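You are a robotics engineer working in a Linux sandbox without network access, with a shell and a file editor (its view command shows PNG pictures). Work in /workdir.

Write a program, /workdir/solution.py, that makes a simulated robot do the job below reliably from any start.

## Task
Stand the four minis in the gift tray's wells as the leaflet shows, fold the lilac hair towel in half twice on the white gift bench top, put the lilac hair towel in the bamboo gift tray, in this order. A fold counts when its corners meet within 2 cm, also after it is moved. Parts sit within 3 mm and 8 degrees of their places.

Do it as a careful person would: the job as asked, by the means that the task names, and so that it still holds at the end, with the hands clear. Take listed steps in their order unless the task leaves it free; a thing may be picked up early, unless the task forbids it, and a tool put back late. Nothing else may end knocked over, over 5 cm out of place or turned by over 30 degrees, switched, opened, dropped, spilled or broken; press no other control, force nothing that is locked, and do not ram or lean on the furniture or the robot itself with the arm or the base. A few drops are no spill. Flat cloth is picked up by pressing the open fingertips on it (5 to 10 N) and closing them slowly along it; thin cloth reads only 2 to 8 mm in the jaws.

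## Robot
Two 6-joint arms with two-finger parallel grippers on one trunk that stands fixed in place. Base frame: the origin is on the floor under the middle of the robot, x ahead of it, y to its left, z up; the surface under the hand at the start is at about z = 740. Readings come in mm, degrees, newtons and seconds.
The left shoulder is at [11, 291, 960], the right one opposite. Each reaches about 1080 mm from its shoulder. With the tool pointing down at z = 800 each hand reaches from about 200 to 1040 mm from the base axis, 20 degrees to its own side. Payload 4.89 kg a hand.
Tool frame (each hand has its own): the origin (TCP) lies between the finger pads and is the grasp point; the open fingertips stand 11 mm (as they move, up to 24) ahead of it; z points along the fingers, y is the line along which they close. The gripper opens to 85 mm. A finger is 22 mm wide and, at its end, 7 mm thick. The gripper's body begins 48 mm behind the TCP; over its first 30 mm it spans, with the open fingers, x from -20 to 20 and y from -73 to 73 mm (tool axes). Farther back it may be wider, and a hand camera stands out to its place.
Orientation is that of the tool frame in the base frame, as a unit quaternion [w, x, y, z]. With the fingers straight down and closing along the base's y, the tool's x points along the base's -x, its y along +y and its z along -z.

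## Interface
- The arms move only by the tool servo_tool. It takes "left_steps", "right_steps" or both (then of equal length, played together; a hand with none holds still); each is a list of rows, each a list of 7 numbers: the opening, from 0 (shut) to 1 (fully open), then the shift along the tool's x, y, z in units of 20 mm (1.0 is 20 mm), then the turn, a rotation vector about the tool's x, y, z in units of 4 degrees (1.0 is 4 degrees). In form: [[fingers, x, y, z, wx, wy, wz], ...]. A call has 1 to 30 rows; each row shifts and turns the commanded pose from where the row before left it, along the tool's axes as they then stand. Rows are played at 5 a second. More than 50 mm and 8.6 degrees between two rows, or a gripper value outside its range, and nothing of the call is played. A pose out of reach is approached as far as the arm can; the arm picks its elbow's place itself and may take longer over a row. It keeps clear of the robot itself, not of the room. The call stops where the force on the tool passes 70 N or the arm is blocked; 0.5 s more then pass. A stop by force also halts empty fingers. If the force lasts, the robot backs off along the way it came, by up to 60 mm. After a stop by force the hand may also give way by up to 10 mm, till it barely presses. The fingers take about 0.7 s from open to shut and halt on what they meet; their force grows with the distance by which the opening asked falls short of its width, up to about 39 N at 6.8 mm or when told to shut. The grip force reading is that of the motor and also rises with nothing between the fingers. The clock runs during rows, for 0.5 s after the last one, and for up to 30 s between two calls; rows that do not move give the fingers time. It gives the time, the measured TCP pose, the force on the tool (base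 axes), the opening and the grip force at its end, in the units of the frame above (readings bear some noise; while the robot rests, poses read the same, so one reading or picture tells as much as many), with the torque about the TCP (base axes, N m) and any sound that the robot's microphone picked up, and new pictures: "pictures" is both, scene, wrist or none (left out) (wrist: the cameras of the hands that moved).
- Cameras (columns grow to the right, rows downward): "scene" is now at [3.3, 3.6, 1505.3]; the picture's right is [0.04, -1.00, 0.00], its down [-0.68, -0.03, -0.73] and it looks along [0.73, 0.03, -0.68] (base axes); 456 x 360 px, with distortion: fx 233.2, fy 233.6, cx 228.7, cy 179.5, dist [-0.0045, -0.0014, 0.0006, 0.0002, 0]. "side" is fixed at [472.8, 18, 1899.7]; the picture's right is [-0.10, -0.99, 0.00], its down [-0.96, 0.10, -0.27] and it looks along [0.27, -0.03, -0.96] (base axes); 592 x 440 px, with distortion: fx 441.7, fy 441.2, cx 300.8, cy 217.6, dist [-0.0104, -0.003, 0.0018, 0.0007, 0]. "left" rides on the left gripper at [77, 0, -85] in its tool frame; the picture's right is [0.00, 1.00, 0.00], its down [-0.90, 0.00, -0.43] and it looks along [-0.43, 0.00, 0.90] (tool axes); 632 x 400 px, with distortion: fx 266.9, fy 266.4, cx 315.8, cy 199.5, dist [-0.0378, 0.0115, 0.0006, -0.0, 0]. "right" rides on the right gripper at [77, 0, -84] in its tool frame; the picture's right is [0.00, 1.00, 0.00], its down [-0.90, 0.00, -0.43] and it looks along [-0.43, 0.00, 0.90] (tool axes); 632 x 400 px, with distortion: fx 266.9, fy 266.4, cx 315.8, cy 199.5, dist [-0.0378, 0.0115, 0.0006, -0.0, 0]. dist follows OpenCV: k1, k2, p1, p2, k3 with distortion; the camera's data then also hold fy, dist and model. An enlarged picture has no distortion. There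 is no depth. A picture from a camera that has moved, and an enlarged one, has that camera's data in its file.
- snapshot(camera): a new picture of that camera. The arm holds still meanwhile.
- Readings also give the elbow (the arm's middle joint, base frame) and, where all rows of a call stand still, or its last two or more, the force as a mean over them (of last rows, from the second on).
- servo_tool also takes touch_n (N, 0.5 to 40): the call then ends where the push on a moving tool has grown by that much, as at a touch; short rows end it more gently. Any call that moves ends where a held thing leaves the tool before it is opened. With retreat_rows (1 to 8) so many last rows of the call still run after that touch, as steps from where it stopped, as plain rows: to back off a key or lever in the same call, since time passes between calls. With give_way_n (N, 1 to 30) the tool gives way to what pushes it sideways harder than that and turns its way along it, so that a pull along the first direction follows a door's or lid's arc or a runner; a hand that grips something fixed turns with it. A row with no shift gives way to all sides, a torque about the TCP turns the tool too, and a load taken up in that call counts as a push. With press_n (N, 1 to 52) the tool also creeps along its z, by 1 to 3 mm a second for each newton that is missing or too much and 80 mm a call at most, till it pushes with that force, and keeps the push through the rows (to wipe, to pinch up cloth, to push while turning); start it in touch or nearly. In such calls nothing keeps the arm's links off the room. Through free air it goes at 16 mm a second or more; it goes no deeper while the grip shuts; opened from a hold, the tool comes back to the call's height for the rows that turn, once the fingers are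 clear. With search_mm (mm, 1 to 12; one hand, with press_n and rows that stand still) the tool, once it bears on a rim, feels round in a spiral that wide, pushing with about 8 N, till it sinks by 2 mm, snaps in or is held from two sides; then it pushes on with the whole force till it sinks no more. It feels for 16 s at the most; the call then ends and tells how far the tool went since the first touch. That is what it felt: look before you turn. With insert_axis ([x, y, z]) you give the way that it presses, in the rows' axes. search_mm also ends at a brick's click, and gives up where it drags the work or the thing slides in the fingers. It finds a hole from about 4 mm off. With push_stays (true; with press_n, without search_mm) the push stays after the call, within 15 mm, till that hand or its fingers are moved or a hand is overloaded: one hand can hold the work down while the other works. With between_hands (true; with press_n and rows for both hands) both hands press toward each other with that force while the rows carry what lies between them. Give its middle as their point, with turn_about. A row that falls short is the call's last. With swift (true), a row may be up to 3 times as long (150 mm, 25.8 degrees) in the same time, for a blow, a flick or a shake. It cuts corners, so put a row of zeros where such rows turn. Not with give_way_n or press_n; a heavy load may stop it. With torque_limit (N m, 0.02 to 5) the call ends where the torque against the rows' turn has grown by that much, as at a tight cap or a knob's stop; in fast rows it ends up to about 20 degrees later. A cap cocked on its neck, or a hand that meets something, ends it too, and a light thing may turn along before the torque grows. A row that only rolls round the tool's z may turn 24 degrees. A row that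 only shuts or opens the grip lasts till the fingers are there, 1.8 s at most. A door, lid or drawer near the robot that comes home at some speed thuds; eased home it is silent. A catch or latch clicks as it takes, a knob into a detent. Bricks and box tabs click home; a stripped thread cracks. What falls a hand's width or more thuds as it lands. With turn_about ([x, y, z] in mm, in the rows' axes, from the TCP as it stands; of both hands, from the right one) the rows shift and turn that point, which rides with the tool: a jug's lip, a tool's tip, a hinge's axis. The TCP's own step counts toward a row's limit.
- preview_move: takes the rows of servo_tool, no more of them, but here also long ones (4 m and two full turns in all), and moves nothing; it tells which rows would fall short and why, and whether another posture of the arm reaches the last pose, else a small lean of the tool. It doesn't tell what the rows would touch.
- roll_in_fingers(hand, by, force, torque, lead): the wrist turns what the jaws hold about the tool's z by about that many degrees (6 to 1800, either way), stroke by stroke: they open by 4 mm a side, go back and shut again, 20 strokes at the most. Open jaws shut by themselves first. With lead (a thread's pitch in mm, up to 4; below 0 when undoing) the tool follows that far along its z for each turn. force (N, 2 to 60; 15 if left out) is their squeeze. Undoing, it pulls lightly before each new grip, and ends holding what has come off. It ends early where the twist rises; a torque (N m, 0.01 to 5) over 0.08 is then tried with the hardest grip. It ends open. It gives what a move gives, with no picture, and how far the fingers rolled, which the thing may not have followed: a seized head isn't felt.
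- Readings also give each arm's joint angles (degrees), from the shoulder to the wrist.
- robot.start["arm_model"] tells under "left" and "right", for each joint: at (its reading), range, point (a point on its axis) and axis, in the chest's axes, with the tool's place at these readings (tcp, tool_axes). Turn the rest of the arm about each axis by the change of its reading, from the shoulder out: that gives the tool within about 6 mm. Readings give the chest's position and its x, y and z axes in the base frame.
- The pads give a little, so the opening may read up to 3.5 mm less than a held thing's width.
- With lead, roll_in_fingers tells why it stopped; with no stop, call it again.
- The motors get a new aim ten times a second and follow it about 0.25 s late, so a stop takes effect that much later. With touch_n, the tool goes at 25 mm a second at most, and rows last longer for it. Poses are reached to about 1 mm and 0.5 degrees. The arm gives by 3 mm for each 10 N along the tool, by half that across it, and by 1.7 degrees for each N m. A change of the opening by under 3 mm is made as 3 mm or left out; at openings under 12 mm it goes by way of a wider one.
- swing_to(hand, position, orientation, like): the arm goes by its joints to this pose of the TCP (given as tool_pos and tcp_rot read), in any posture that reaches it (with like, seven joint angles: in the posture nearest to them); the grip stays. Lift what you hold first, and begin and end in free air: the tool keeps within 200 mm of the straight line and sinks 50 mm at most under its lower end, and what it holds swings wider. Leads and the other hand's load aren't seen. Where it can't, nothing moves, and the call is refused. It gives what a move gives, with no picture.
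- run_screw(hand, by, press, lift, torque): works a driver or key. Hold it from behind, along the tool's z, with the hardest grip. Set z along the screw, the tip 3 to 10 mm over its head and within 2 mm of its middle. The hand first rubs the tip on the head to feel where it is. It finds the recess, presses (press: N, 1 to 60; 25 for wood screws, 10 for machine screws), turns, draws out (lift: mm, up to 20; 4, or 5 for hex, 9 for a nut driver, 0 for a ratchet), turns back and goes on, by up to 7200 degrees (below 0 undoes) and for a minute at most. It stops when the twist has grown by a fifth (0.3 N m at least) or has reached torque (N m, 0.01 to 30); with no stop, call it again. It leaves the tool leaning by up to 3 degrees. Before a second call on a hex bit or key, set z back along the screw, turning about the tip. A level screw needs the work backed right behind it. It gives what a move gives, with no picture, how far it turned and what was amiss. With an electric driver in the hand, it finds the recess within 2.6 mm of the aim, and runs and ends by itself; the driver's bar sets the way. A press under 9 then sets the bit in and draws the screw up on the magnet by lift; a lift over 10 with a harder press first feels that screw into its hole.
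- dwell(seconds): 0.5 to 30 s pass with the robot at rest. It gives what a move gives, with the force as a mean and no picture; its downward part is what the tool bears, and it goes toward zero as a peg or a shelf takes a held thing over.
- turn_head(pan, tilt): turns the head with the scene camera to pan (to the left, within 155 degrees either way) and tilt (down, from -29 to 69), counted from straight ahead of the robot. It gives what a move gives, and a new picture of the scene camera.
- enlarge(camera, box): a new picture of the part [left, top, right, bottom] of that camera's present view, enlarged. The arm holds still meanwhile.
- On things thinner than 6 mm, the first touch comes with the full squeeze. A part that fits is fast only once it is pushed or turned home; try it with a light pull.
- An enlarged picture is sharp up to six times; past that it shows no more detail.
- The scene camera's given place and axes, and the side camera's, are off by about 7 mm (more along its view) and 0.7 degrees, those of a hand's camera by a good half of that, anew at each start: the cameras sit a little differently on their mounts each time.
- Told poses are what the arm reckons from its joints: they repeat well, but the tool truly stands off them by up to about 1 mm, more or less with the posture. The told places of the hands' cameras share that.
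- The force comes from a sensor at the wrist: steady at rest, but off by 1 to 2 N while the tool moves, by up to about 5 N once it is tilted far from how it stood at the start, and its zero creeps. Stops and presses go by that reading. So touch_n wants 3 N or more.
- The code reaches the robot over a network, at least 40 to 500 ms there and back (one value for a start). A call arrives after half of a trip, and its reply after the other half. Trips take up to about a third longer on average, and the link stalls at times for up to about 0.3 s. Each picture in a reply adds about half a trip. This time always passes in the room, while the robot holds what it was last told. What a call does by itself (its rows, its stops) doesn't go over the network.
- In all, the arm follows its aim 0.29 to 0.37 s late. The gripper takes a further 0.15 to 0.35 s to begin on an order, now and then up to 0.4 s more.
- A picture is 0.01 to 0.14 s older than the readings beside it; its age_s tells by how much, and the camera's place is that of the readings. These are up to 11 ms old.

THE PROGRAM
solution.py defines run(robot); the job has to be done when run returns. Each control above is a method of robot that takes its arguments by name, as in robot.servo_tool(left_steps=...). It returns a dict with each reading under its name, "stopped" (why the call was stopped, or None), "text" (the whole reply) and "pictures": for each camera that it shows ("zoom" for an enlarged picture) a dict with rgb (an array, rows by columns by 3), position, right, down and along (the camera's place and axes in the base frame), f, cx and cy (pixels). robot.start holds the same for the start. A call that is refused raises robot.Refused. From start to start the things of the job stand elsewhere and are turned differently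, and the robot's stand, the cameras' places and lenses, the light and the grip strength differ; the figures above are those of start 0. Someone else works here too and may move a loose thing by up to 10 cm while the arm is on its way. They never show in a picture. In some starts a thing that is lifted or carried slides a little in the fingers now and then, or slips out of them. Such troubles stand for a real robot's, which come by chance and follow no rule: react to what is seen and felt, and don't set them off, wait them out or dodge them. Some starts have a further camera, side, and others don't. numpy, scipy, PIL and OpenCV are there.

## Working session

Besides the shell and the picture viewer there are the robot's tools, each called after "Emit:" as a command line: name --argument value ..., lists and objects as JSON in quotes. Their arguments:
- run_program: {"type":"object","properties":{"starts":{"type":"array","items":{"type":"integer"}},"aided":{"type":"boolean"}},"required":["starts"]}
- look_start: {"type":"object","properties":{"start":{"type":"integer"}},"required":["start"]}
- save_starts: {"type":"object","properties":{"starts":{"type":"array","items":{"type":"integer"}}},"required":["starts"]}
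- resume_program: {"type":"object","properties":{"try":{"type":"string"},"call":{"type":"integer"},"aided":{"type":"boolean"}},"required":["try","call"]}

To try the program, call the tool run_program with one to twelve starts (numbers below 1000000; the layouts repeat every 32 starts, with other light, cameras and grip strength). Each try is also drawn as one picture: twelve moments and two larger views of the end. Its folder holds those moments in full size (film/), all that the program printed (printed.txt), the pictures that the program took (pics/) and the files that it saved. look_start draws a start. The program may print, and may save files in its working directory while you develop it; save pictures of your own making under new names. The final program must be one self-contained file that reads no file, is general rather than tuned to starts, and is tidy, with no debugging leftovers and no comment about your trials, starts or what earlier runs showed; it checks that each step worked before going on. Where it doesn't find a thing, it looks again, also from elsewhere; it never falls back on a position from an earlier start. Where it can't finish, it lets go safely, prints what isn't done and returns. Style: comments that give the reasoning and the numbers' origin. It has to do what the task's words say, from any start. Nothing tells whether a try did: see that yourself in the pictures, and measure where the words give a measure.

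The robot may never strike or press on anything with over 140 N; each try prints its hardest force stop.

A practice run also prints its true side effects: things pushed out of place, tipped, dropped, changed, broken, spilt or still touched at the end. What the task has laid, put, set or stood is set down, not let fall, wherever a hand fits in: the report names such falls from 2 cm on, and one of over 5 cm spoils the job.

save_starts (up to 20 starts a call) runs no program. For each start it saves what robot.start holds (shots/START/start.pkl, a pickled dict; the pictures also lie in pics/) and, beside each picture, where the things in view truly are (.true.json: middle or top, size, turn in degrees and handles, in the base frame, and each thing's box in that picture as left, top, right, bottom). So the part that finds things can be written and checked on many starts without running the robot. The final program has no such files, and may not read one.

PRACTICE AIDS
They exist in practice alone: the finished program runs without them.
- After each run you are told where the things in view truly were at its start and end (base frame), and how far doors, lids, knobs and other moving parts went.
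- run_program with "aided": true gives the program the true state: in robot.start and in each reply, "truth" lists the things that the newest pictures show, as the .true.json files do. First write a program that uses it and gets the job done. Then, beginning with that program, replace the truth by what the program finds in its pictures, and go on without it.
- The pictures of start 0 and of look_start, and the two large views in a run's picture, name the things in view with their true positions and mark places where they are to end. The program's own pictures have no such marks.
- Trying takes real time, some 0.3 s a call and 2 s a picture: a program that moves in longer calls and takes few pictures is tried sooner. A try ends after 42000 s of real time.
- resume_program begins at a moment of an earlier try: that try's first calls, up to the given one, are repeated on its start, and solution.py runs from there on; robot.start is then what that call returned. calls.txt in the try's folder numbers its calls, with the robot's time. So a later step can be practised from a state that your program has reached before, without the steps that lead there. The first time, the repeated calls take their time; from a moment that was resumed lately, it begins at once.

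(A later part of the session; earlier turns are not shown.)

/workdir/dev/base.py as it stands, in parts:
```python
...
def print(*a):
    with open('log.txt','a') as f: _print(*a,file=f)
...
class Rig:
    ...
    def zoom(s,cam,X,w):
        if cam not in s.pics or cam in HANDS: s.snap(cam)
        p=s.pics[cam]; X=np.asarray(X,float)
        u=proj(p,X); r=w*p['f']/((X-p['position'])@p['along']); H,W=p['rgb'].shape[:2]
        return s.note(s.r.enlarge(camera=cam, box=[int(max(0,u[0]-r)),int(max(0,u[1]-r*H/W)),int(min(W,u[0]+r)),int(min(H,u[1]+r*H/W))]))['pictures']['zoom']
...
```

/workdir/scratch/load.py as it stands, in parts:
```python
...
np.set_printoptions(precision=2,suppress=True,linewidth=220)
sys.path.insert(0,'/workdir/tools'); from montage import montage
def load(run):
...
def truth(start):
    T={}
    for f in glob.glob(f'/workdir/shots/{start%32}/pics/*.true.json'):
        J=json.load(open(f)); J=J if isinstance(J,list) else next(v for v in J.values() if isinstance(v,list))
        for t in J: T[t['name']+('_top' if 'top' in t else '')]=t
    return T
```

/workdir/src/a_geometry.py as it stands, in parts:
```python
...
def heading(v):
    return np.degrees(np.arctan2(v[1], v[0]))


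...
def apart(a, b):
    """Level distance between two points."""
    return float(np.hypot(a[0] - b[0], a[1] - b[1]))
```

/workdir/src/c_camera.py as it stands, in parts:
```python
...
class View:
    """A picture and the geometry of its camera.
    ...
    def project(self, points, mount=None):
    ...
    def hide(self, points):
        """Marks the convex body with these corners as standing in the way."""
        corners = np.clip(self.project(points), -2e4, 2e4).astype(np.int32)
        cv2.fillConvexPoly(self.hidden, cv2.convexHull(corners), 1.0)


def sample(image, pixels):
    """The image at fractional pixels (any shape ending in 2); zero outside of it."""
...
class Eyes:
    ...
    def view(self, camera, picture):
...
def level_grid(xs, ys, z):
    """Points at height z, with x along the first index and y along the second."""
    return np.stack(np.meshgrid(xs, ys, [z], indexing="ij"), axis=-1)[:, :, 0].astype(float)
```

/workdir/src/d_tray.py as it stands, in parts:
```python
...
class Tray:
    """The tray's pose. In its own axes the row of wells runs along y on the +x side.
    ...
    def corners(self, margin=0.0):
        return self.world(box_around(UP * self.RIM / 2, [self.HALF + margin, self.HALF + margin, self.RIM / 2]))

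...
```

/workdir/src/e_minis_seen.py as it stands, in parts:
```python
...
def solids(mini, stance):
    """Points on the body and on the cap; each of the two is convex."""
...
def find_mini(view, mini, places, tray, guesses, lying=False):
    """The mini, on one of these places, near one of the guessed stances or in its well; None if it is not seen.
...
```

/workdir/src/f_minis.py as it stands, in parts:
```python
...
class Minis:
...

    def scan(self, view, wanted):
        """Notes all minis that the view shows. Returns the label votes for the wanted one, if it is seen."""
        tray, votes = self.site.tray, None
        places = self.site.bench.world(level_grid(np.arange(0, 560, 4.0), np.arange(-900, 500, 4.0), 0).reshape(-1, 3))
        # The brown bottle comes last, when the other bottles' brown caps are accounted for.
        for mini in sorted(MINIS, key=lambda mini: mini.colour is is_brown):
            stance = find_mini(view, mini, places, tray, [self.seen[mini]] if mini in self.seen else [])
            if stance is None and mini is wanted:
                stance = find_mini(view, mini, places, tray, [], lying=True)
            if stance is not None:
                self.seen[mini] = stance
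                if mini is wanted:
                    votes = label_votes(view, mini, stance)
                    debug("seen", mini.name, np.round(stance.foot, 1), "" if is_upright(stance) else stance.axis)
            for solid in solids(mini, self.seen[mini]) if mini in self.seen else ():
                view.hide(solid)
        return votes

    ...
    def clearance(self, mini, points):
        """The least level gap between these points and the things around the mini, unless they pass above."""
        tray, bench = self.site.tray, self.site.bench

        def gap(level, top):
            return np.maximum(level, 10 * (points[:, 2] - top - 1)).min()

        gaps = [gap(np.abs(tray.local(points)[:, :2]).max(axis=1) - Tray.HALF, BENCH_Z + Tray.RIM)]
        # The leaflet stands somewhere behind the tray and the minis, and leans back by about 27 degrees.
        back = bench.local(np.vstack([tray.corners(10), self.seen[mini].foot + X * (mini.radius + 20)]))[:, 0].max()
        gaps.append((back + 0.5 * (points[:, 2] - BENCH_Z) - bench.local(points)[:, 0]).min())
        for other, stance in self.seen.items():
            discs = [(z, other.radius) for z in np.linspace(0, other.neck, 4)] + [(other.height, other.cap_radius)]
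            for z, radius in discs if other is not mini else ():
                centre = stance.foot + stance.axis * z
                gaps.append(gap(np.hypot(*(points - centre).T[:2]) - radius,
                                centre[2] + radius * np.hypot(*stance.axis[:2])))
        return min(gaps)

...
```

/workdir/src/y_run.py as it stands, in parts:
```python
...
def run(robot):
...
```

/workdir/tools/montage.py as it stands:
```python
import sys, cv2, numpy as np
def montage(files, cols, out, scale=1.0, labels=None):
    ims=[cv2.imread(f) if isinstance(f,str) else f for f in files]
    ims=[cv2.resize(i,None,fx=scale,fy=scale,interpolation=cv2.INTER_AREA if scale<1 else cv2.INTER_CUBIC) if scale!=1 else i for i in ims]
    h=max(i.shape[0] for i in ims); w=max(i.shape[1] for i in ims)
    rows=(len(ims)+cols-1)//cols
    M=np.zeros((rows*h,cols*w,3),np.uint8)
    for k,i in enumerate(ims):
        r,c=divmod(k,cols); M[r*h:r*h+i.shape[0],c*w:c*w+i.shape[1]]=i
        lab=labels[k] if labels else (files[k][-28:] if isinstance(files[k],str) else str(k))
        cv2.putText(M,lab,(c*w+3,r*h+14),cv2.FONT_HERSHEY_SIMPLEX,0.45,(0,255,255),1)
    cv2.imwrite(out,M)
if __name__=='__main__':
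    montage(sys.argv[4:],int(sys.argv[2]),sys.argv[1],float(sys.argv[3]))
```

```bash
cd /workdir && python3 - <<'EOF'
import sys; sys.path.insert(0,'/workdir/tools'); from sub import sub
sub('f_minis.py','''            for solid in solids(mini, self.seen[mini]) if mini in self.seen else ():
                view.hide(solid)
''','')
sub('f_minis.py','''            stance = find_mini(view, mini, places, tray, [self''','''            if mini.colour is is_brown:
                self.mask(view, but=mini)
            stance = find_mini(view, mini, places, tray, [self''')
sub('f_minis.py','''    def scan(self, view, wanted):''','''    def mask(self, view, but=None):
        """Marks the minis as standing in the way."""
        for mini, stance in self.seen.items():
            for solid in solids(mini, stance) if mini is not but else ():
                view.hide(solid)

    def scan(self, view, wanted):''')
sub('f_minis.py','''            for other, stance in self.seen.items():
                view.hide(np.vstack(solids(other, stance)))
''','''            self.mask(view)
''')
EOF
ls runs/011_start0/pics/*.png | tr '\n' ' ' | sed 's#runs/011_start0/pics/##g'; echo; cut -c1-230 runs/011_start0/log.txt; python3 tools/montage.py scratch/m.png 4 .8 $(ls runs/011_start0/pics/*.png | grep -E 'scene|zoom')
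```

```text
000_left.png 000_right.png 000_scene.png 000_side.png 005_scene.png 007_scene.png 009_zoom.png 010_left.png 010_right.png 012_left.png 012_right.png 015_scene.png 016_left.png 016_right.png 020_zoom.png 027_scene.png 029_scene.png 031_zoom.png 032_left.png 034_left.png 037_scene.png 038_left.png 042_zoom.png 049_scene.png 051_zoom.png 052_right.png 054_right.png 057_zoom.png 059_zoom.png 060_right.png 066_zoom.png 
var 24 28
  towel [[627, 117, 743], [899, 12, 743], [1058, 420, 743], [779, 526, 745]] 752.0 0.99 {}
pressed t 6.6 real 21 | l [829.8, 422.3, 754.2] F[-0.8, 0.8, 4.7] w85.3 g0.9 | r [730.9, 160.6, 755.4] F[-1.5, -0.9, 5.7] w85.3 g0.3
slid t 9.8 real 44 | l [660.0, 362.8, 753.9] F[1.5, -0.7, 4.7] w85.3 g0.1 | r [661.7, 83.6, 755.1] F[2.1, -0.3, 5.4] w85.7 g1.2
  towel [[582, 7, 740], [879, 7, 743], [875, 444, 743], [576, 441, 743]] 746.0 0.99 {}
  towel [[582, 7, 740], [879, 7, 743], [875, 444, 743], [576, 441, 743]] 746.0 0.99 {}
square 18.24828759089462 24.0 -0.7592846876535333
slid t 11.3 real 57 | l [658.9, 362.2, 753.6] F[1.3, 0.9, 5.6] w85.3 g0.6 | r [656.0, 82.7, 755.3] F[1.5, 0.0, 4.2] w85.7 g0.8
  towel [[575, 7, 737], [872, 5, 743], [874, 443, 743], [576, 442, 743]] 746.0 1.0 {}
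  towel [[575, 7, 737], [872, 5, 743], [874, 443, 743], [576, 442, 743]] 746.0 1.0 {}
square 25.709920264364882 24.0 0.2252200226505039
  towel [[575, 6, 736], [872, 5, 743], [874, 443, 743], [575, 442, 741]] 746.0 1.0 {}
  towel [[575, 6, 736], [872, 5, 743], [874, 443, 743], [575, 442, 741]] 746.0 1.0 {}
pitch left 37
pitch right 28
grasped t 23.5 real 106 | l [577.5, 419.8, 758.4] F[-1.0, -2.3, 1.0] w2.9 g39.0 | r [574.9, 28.5, 756.8] F[4.7, -2.6, 2.7] w2.9 g39.3
  towel [[574, 8, 756], [872, 5, 743], [869, 444, 743], [575, 438, 761]] 761.0 1.0 {}
bite 21.92233003406841 25.836845508162952
  towel [[515, 9, 844], [773, 7, 743], [770, 446, 743], [514, 438, 849]] 849.0 0.91 {}
turn 0.5073947134650751
over t 30.4 real 165 | l [748.9, 422.0, 785.3] F[0.0, -0.1, 0.2] w2.9 g38.5 | r [751.1, 30.7, 784.9] F[-1.0, 0.5, -0.1] w2.9 g38.4
  towel [[750, 11, 783], [773, 7, 743], [770, 446, 743], [750, 440, 790]] 790.0 0.5 {}
  towel [[775, 13, 749], [773, 7, 743], [770, 446, 743], [775, 440, 750]] 760.0 0.52 {}
ERR1 [2. 6. 6.] [ 5. -6.  7.]
pressed t 42.8 real 218 | l [699.4, 346.4, 758.5] F[-0.9, -0.9, 4.4] w85.3 g1.6 | r [701.2, 102.0, 760.7] F[-0.3, 0.1, 4.9] w85.3 g0.9
slid t 51.1 real 301 | l [918.1, 148.4, 756.8] F[0.5, -0.7, 7.5] w86.0 g3.1 | r [674.0, 149.8, 758.8] F[5.0, -1.5, 10.3] w86.0 g4.2
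  towel [[585, 76, 748], [581, 77, 736], [1018, 83, 743], [1013, 77, 750]] 760.0 0.51 {}
  towel [[585, 76, 748], [581, 77, 736], [1018, 83, 743], [1013, 77, 750]] 760.0 0.51 {}
square 17.62422836565827 -0.46298694547890495
slid t 52.6 real 316 | l [911.8, 146.3, 756.5] F[0.0, 0.3, 7.2] w86.0 g3.2 | r [667.6, 148.8, 758.7] F[4.8, -0.2, 8.6] w86.0 g3.5
  towel [[579, 77, 742], [577, 78, 730], [1012, 81, 743], [1006, 75, 750]] 761.0 0.5 {}
  towel [[579, 77, 742], [577, 78, 730], [1012, 81, 743], [1006, 75, 750]] 761.0 0.5 {}
square 23.709844813622908 -0.06620574352466123
  towel [[577, 78, 742], [576, 78, 729], [1011, 81, 743], [1005, 75, 750]] 760.0 0.51 {}
ERR1b [ 1.  0. 13.] [-6. -6.  7.]
  towel [[577, 78, 742], [576, 78, 729], [1011, 81, 743], [1005, 75, 750]] 760.0 0.51 {}
pitch left 28
grasped t 65.7 real 374 | l [575.1, 140.0, 756.3] F[-0.3, -1.9, 4.2] w4.7 g39.0
  towel [[574, 79, 749], [571, 80, 743], [1010, 81, 743], [1005, 75, 750]] 761.0 0.51 {}
bite 21.763985724860277 23.885416803393987
  towel [[452, 82, 888], [444, 90, 879], [833, 74, 743], [827, 68, 750]] 902.0 0.44 {}
turn 0
over t 72.7 real 440 | l [808.6, 132.1, 791.1] F[-0.3, 0.1, 0.6] w4.7 g38.9
  towel [[821, 71, 789], [801, 74, 794], [838, 74, 743], [833, 68, 750]] 797.0 0.25 {}
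  towel [[846, 71, 753], [834, 70, 762], [838, 74, 743], [833, 68, 748]] 780.0 0.27 {}
ERR2 [[8, -3, 10], [-4, -4, 19], [0, 0, 0], [-5, -6, 5]]
pressed t 84.9 real 515 | l [735.1, 144.7, 765.1] F[-0.2, 0.2, 3.8] w85.0 g0.8
slid t 94.2 real 629 | l [676.3, 143.4, 763.6] F[1.6, 0.1, 4.4] w85.7 g1.9
  towel [[565, 209, 746], [577, 212, 759], [574, 206, 737], [578, 212, 744]] 777.0 0.26 {}
  towel [[565, 209, 746], [577, 212, 759], [574, 206, 737], [578, 212, 744]] 777.0 0.26 {}
square 2.5
  towel [[564, 209, 745], [576, 213, 758], [574, 206, 736], [577, 212, 743]] 776.0 0.26 {}
ERR2b [[-10, 3, 9], [2, 7, 22], [0, 0, 0], [3, 6, 7]]
pitch right 28
grasped t 107.5 real 707 | r [575.3, 150.0, 761.1] F[5.2, -3.2, 4.3] w9.4 g38.5
  towel [[557, 208, 755], [570, 212, 762], [566, 202, 741], [570, 211, 747]] 777.0 0.26 {}
lifted t 111.0 real 753 | r [648.9, 151.3, 1014.6] F[0.9, -0.9, -1.5] w9.4 g39.0
  towel [[625, 207, 1018], [646, 215, 1019], [623, 200, 1002], [626, 208, 1002]] 1026.0 0.1 {}
above t 115.9 real 811 | r [933.4, -140.6, 992.0] F[1.0, -1.1, -1.2] w9.4 g38.7
  towel [[912, -85, 996], [933, -77, 996], [910, -91, 980], [914, -83, 979]] 1003.0 0.08 {}
laid t 121.6 real 876 | r [718.9, -133.9, 788.0] F[1.2, -1.3, -0.6] w9.4 g38.7
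  towel [[700, -76, 789], [714, -72, 788], [705, -81, 770], [706, -74, 774]] 798.0 0.25 {}
out t 127.2 real 916 | r [571.8, -128.7, 967.2] F[1.7, -1.4, -1.6] w28.1 g0.0
  towel [[691, -75, 760], [707, -69, 768], [701, -78, 749], [701, -73, 754]] 783.0 0.27 {}
ERR3 [[-10, 3, 11], [6, 9, 19], [0, 0, 0], [0, 5, 5]]
```

View /workdir/scratch/m.png

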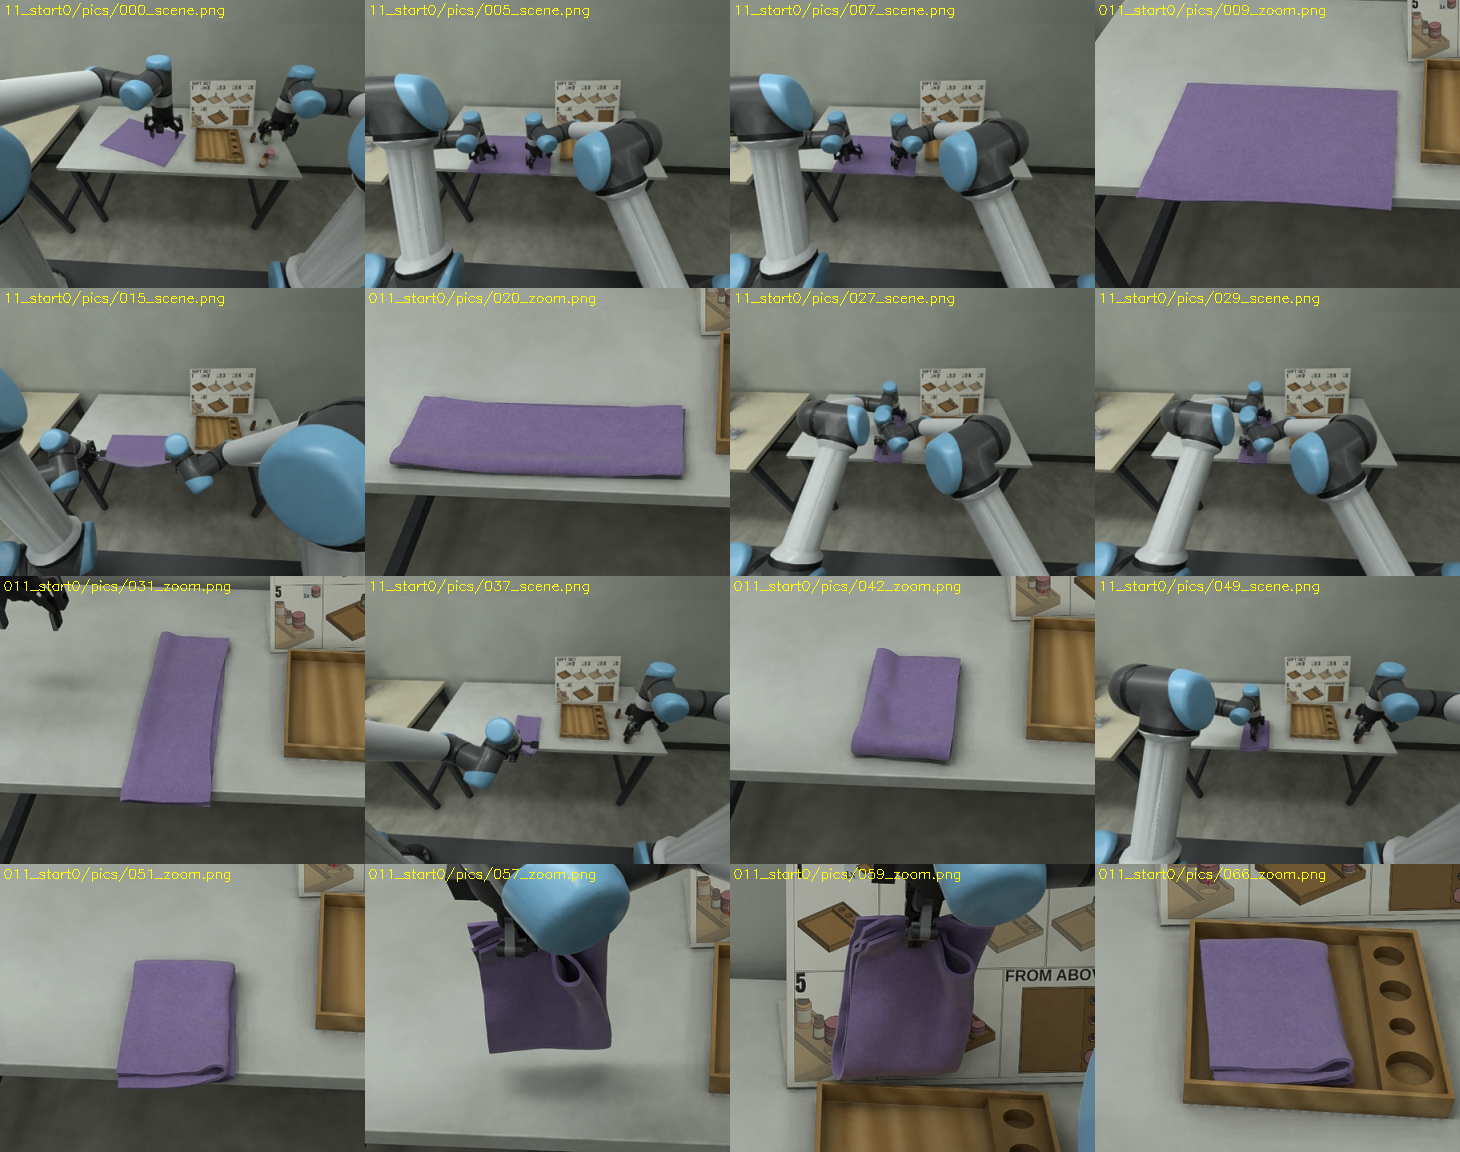

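```bash
cd /workdir && for d in runs/011_*; do echo $d $(grep -E '^(var|ERR|bite)' $d/log.txt | sed -E 's/([0-9]\.[0-9])[0-9]+/\1/g; s/, /,/g' | tr '\n' ' '); done; python3 - <<'EOF'
import glob,subprocess
F=[]
for s in (14,16,2,3,5):
    z=sorted(glob.glob(f'/workdir/runs/011_start{s}/pics/*zoom.png')); F+=[z[3],z[4],z[5],z[-1]]
subprocess.run(['python3','/workdir/tools/montage.py','/workdir/scratch/m.png','4','.62']+F)
EOF
```

```text
runs/011_start0 var 24 28 bite 21.9 25.8 ERR1 [2. 6. 6.] [ 5. -6. 7.] ERR1b [ 1. 0. 13.] [-6. -6. 7.] bite 21.7 23.8 ERR2 [[8,-3,10],[-4,-4,19],[0,0,0],[-5,-6,5]] ERR2b [[-10,3,9],[2,7,22],[0,0,0],[3,6,7]] ERR3 [[-10,3,11],[6,9,19],[0,0,0],[0,5,5]]
runs/011_start14 var 28 33 bite 26.6 30.5 ERR1 [1. 5. 9.] [ 0. -6. 7.] ERR1b [-2. -1. 14.] [ 0. -6. 0.] bite 26.8 30.6 ERR2 [[4,-5,11],[-9,-7,19],[0,0,0],[0,-5,5]] ERR2b [[-5,10,12],[-1,18,36],[0,0,0],[-2,4,8]] ERR3 [[-1,7,10],[13,17,16],[0,0,0],[-2,2,5]]
runs/011_start16 var 24 38 bite 19.9 24.4 ERR1 [4. 6. 6.] [ 7. -6. 7.]
runs/011_start2 var 28 28 bite 23.5 26.5 ERR1 [-1. 5. 6.] [ 5. -5. 7.] ERR1b [-2. 2. 13.] [-5. -5. 7.] bite 25.0 27.3 ERR2 [[11,2,10],[-4,-2,19],[0,0,0],[-4,-5,6]] ERR2b [[-12,-2,8],[0,6,26],[0,0,0],[1,6,9]] ERR3 [[-6,5,19],[3,-7,19],[0,0,0],[4,-1,8]]
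runs/011_start3 var 32 28 bite 28.3 33.0 ERR1 [-1. 6. 10.] [ 7. -7. 7.] ERR1b [-7. 0. 17.] [-6. -6. 7.] bite 28.9 23.6 ERR2 [[11,3,9],[7,-1,21],[0,0,0],[-6,-7,6]] ERR2b [[-13,-2,8],[-14,2,24],[0,0,0],[0,8,11]] ERR3 [[-8,-1,23],[-4,5,27],[0,0,0],[-1,9,6]]
runs/011_start5 var 20 28 bite 16.2 18.2 ERR1 [-2. 3. 7.] [ 8. -9. 7.] ERR1b [ 0. 2. 12.] [-8. -9. 7.] bite 17.9 23.0 ERR2 [[5,1,12],[-3,-4,19],[0,0,0],[-8,-8,6]] ERR2b [[-3,0,13],[5,6,22],[0,0,0],[7,9,9]] ERR3 [[-1,0,12],[11,9,19],[0,0,0],[3,8,7]]Traceback (most recent call last):
  File "<stdin>", line 4, in <module>
IndexError: list index out of range
```

View /workdir/scratch/m.png

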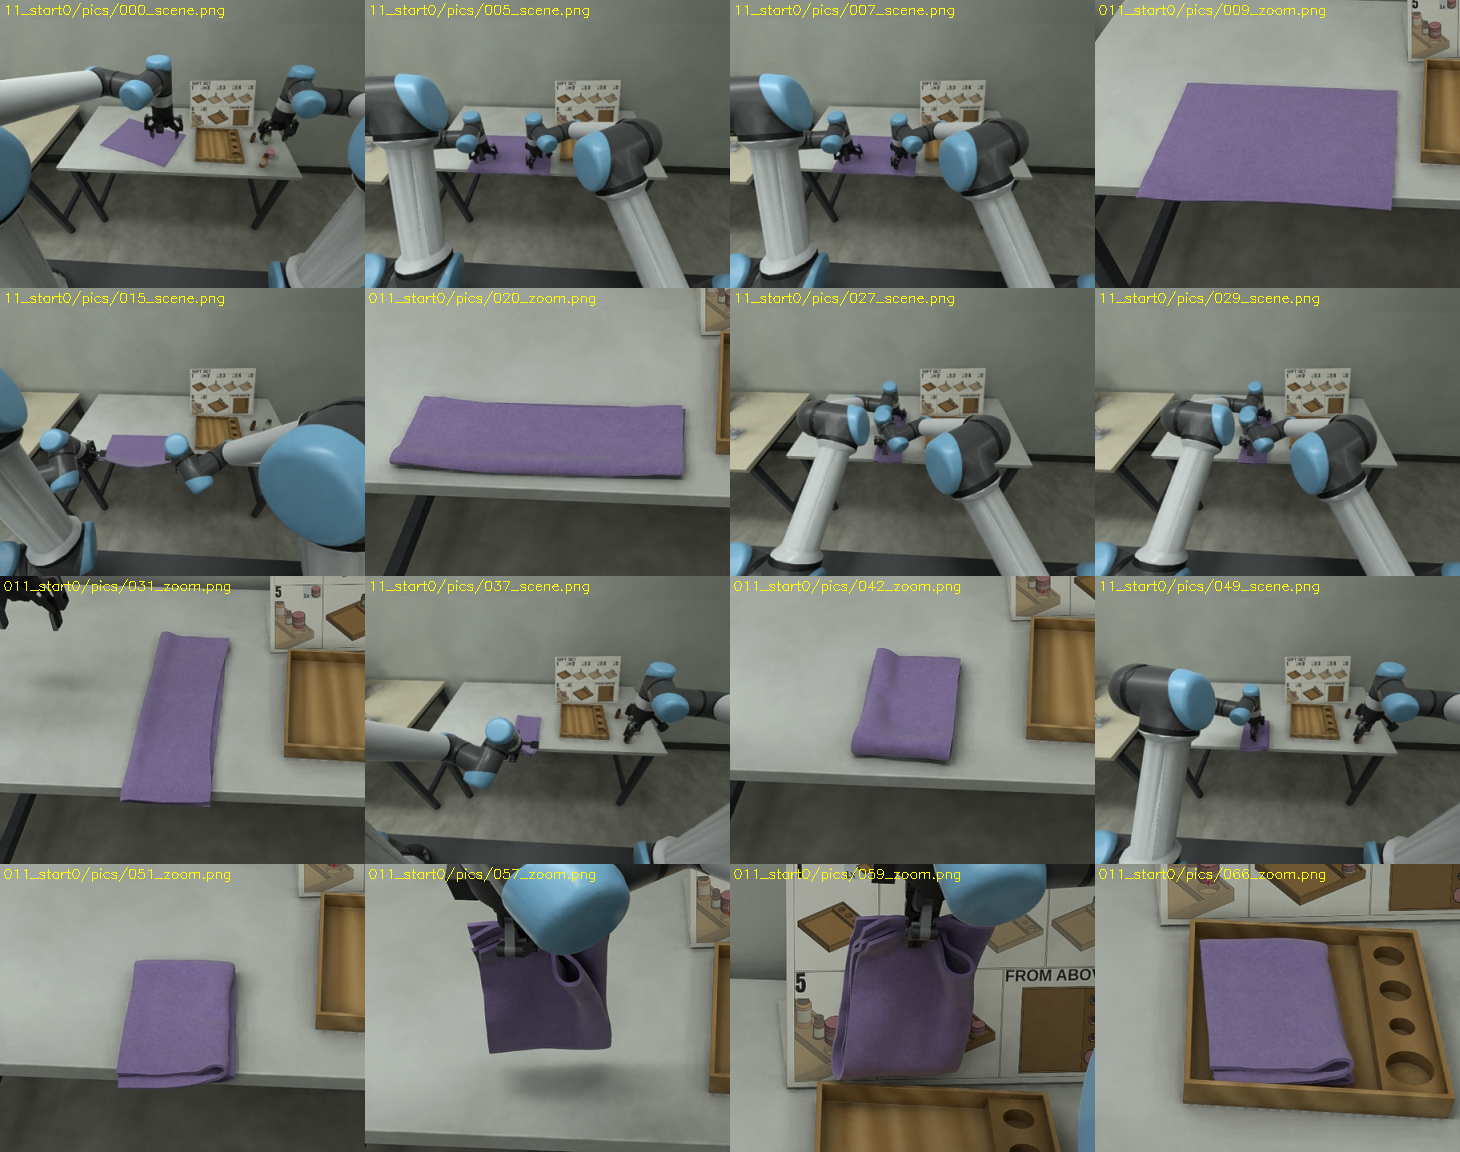

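```bash
cd /workdir && cat > scratch/t6.py <<'EOF'
exec(open('/workdir/scratch/load.py').read())
print(list(truth(0).keys()))
for s in range(20):
    T=truth(s); tr=T['bamboo gift tray']; b=T['white gift bench top_top']; E=b['top'][0]-310; tray=Tray(*tr['centre'][:2],tr['yaw']); C=np.array(T['lilac hair towel']['own_corners'])
    L=[t for n,t in T.items() if 'leaf' in n]
    l=L[0] if L else None
    print(s,'E',E,'benchy',b['top'][1],'tray',np.round(tray.pose-[E,0,0]).astype(int),'trayL',int(tray.corners()[:,1].max()),'towel',np.round(C.mean(0)[:2]-[E,0]).astype(int),int(heading(C[1]-C[0])),'x',int(C[:,0].min()-E),int(C[:,0].max()-E),'ymin',int(C[:,1].min()),'size',int(apart(C[0],C[1])),int(apart(C[0],C[3])),'leaf',l and (np.round(np.array(l.get('centre',l.get('top'))[:2])-[E,0]).astype(int).tolist(),l.get('yaw')))
print(b,l)
EOF
python3 scratch/t6.py
```

```text
['bamboo gift tray', 'green mini shampoo bottle', 'orange mini conditioner bottle', 'brown mini hair oil bottle', 'pink mini hair mask jar', 'lilac hair towel', 'white gift bench top_top', 'bamboo gift tray_top']
0 E 600.0 benchy 50.0 tray [ 212 -181  -92] trayL -41 towel [241 269] -21 x 27 458 ymin 12 size 291 436 leaf None
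1 E 600.0 benchy 100.0 tray [ 219 -138 -100] trayL 18 towel [238 327] -9 x 59 420 ymin 87 size 291 436 leaf None
2 E 650.0 benchy -100.0 tray [ 230 -323 -179] trayL -185 towel [230  71] -10 x 48 415 ymin -171 size 291 436 leaf None
3 E 600.0 benchy -50.0 tray [ 216 -276  -86] trayL -131 towel [272 163] 8 x 93 449 ymin -74 size 291 436 leaf None
4 E 600.0 benchy 100.0 tray [ 202 -175  -89] trayL -37 towel [259 282] -6 x 89 432 ymin 48 size 292 435 leaf None
5 E 600.0 benchy -50.0 tray [ 179 -293  -90] trayL -157 towel [245 142] -12 x 56 438 ymin -104 size 292 436 leaf None
6 E 600.0 benchy 100.0 tray [ 221 -181  -93] trayL -39 towel [256 314] -13 x 64 452 ymin 67 size 291 435 leaf None
7 E 600.0 benchy 50.0 tray [ 190 -183  -91] trayL -45 towel [210 274] -10 x 27 396 ymin 31 size 292 435 leaf None
8 E 600.0 benchy 100.0 tray [ 212 -158  -83] trayL -7 towel [242 326] 1 x 84 397 ymin 102 size 292 436 leaf None
9 E 600.0 benchy 0.0 tray [ 237 -249  -89] trayL -111 towel [280 218] 10 x 92 464 ymin -23 size 291 436 leaf None
10 E 600.0 benchy 100.0 tray [ 215 -135  -90] trayL 0 towel [249 292] -16 x 48 453 ymin 41 size 292 436 leaf None
11 E 600.0 benchy 0.0 tray [ 226 -246  -92] trayL -106 towel [271 233] -8 x 96 450 ymin -5 size 292 435 leaf None
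12 E 600.0 benchy 100.0 tray [ 191 -143 -101] trayL 15 towel [248 332] -19 x 38 461 ymin 77 size 291 436 leaf None
13 E 600.0 benchy 100.0 tray [ 171 -119  -95] trayL 27 towel [290 277] -10 x 108 476 ymin 35 size 292 436 leaf None
14 E 600.0 benchy 100.0 tray [ 188 -114  -89] trayL 23 towel [242 342] -10 x 61 427 ymin 101 size 291 435 leaf None
15 E 600.0 benchy 50.0 tray [ 194 -172  -90] trayL -36 towel [275 264] -3 x 116 437 ymin 37 size 292 436 leaf None
16 E 650.0 benchy 0.0 tray [ 159 -225   90] trayL -89 towel [209 238] -6 x 39 383 ymin 3 size 291 436 leaf None
17 E 600.0 benchy 100.0 tray [ 238 -131  -94] trayL 13 towel [218 293] -13 x 26 414 ymin 46 size 291 435 leaf None
18 E 600.0 benchy 0.0 tray [ 163 -226  -86] trayL -81 towel [261 213] -22 x 44 481 ymin -45 size 292 436 leaf None
19 E 600.0 benchy -50.0 tray [ 216 -275  -92] trayL -135 towel [240 192] 3 x 76 400 ymin -35 size 291 435 leaf None
{'name': 'white gift bench top', 'top': [910.0, -50.0, 740.0], 'size': [1280.0, 600.0], 'yaw': -90.0} None
```

```bash
cd /workdir && cat > scratch/t6.py <<'EOF'
exec(open('/workdir/scratch/load.py').read())
ims=[]
for s in range(20):
    T=truth(s); b=T['white gift bench top_top']; E=b['top'][0]-310; by=b['top'][1]
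    st=pickle.load(open(f'shots/{s}/start.pkl','rb')); v=View(st['pictures']['scene'],np.zeros(6))
    g=level_grid(E+np.arange(560,0,-4.),by+np.arange(300,-460,-4.),740); im=np.clip(sample(v.tone,v.project(g))*200,0,255).astype(np.uint8)[...,::-1].copy()
    im[::3,75]=(0,0,255); im[40,::3]=(0,0,255); ims.append(im)
montage(ims,7,'scratch/m.png',1.0)
EOF
python3 scratch/t6.py
```

```text
(no output)
```

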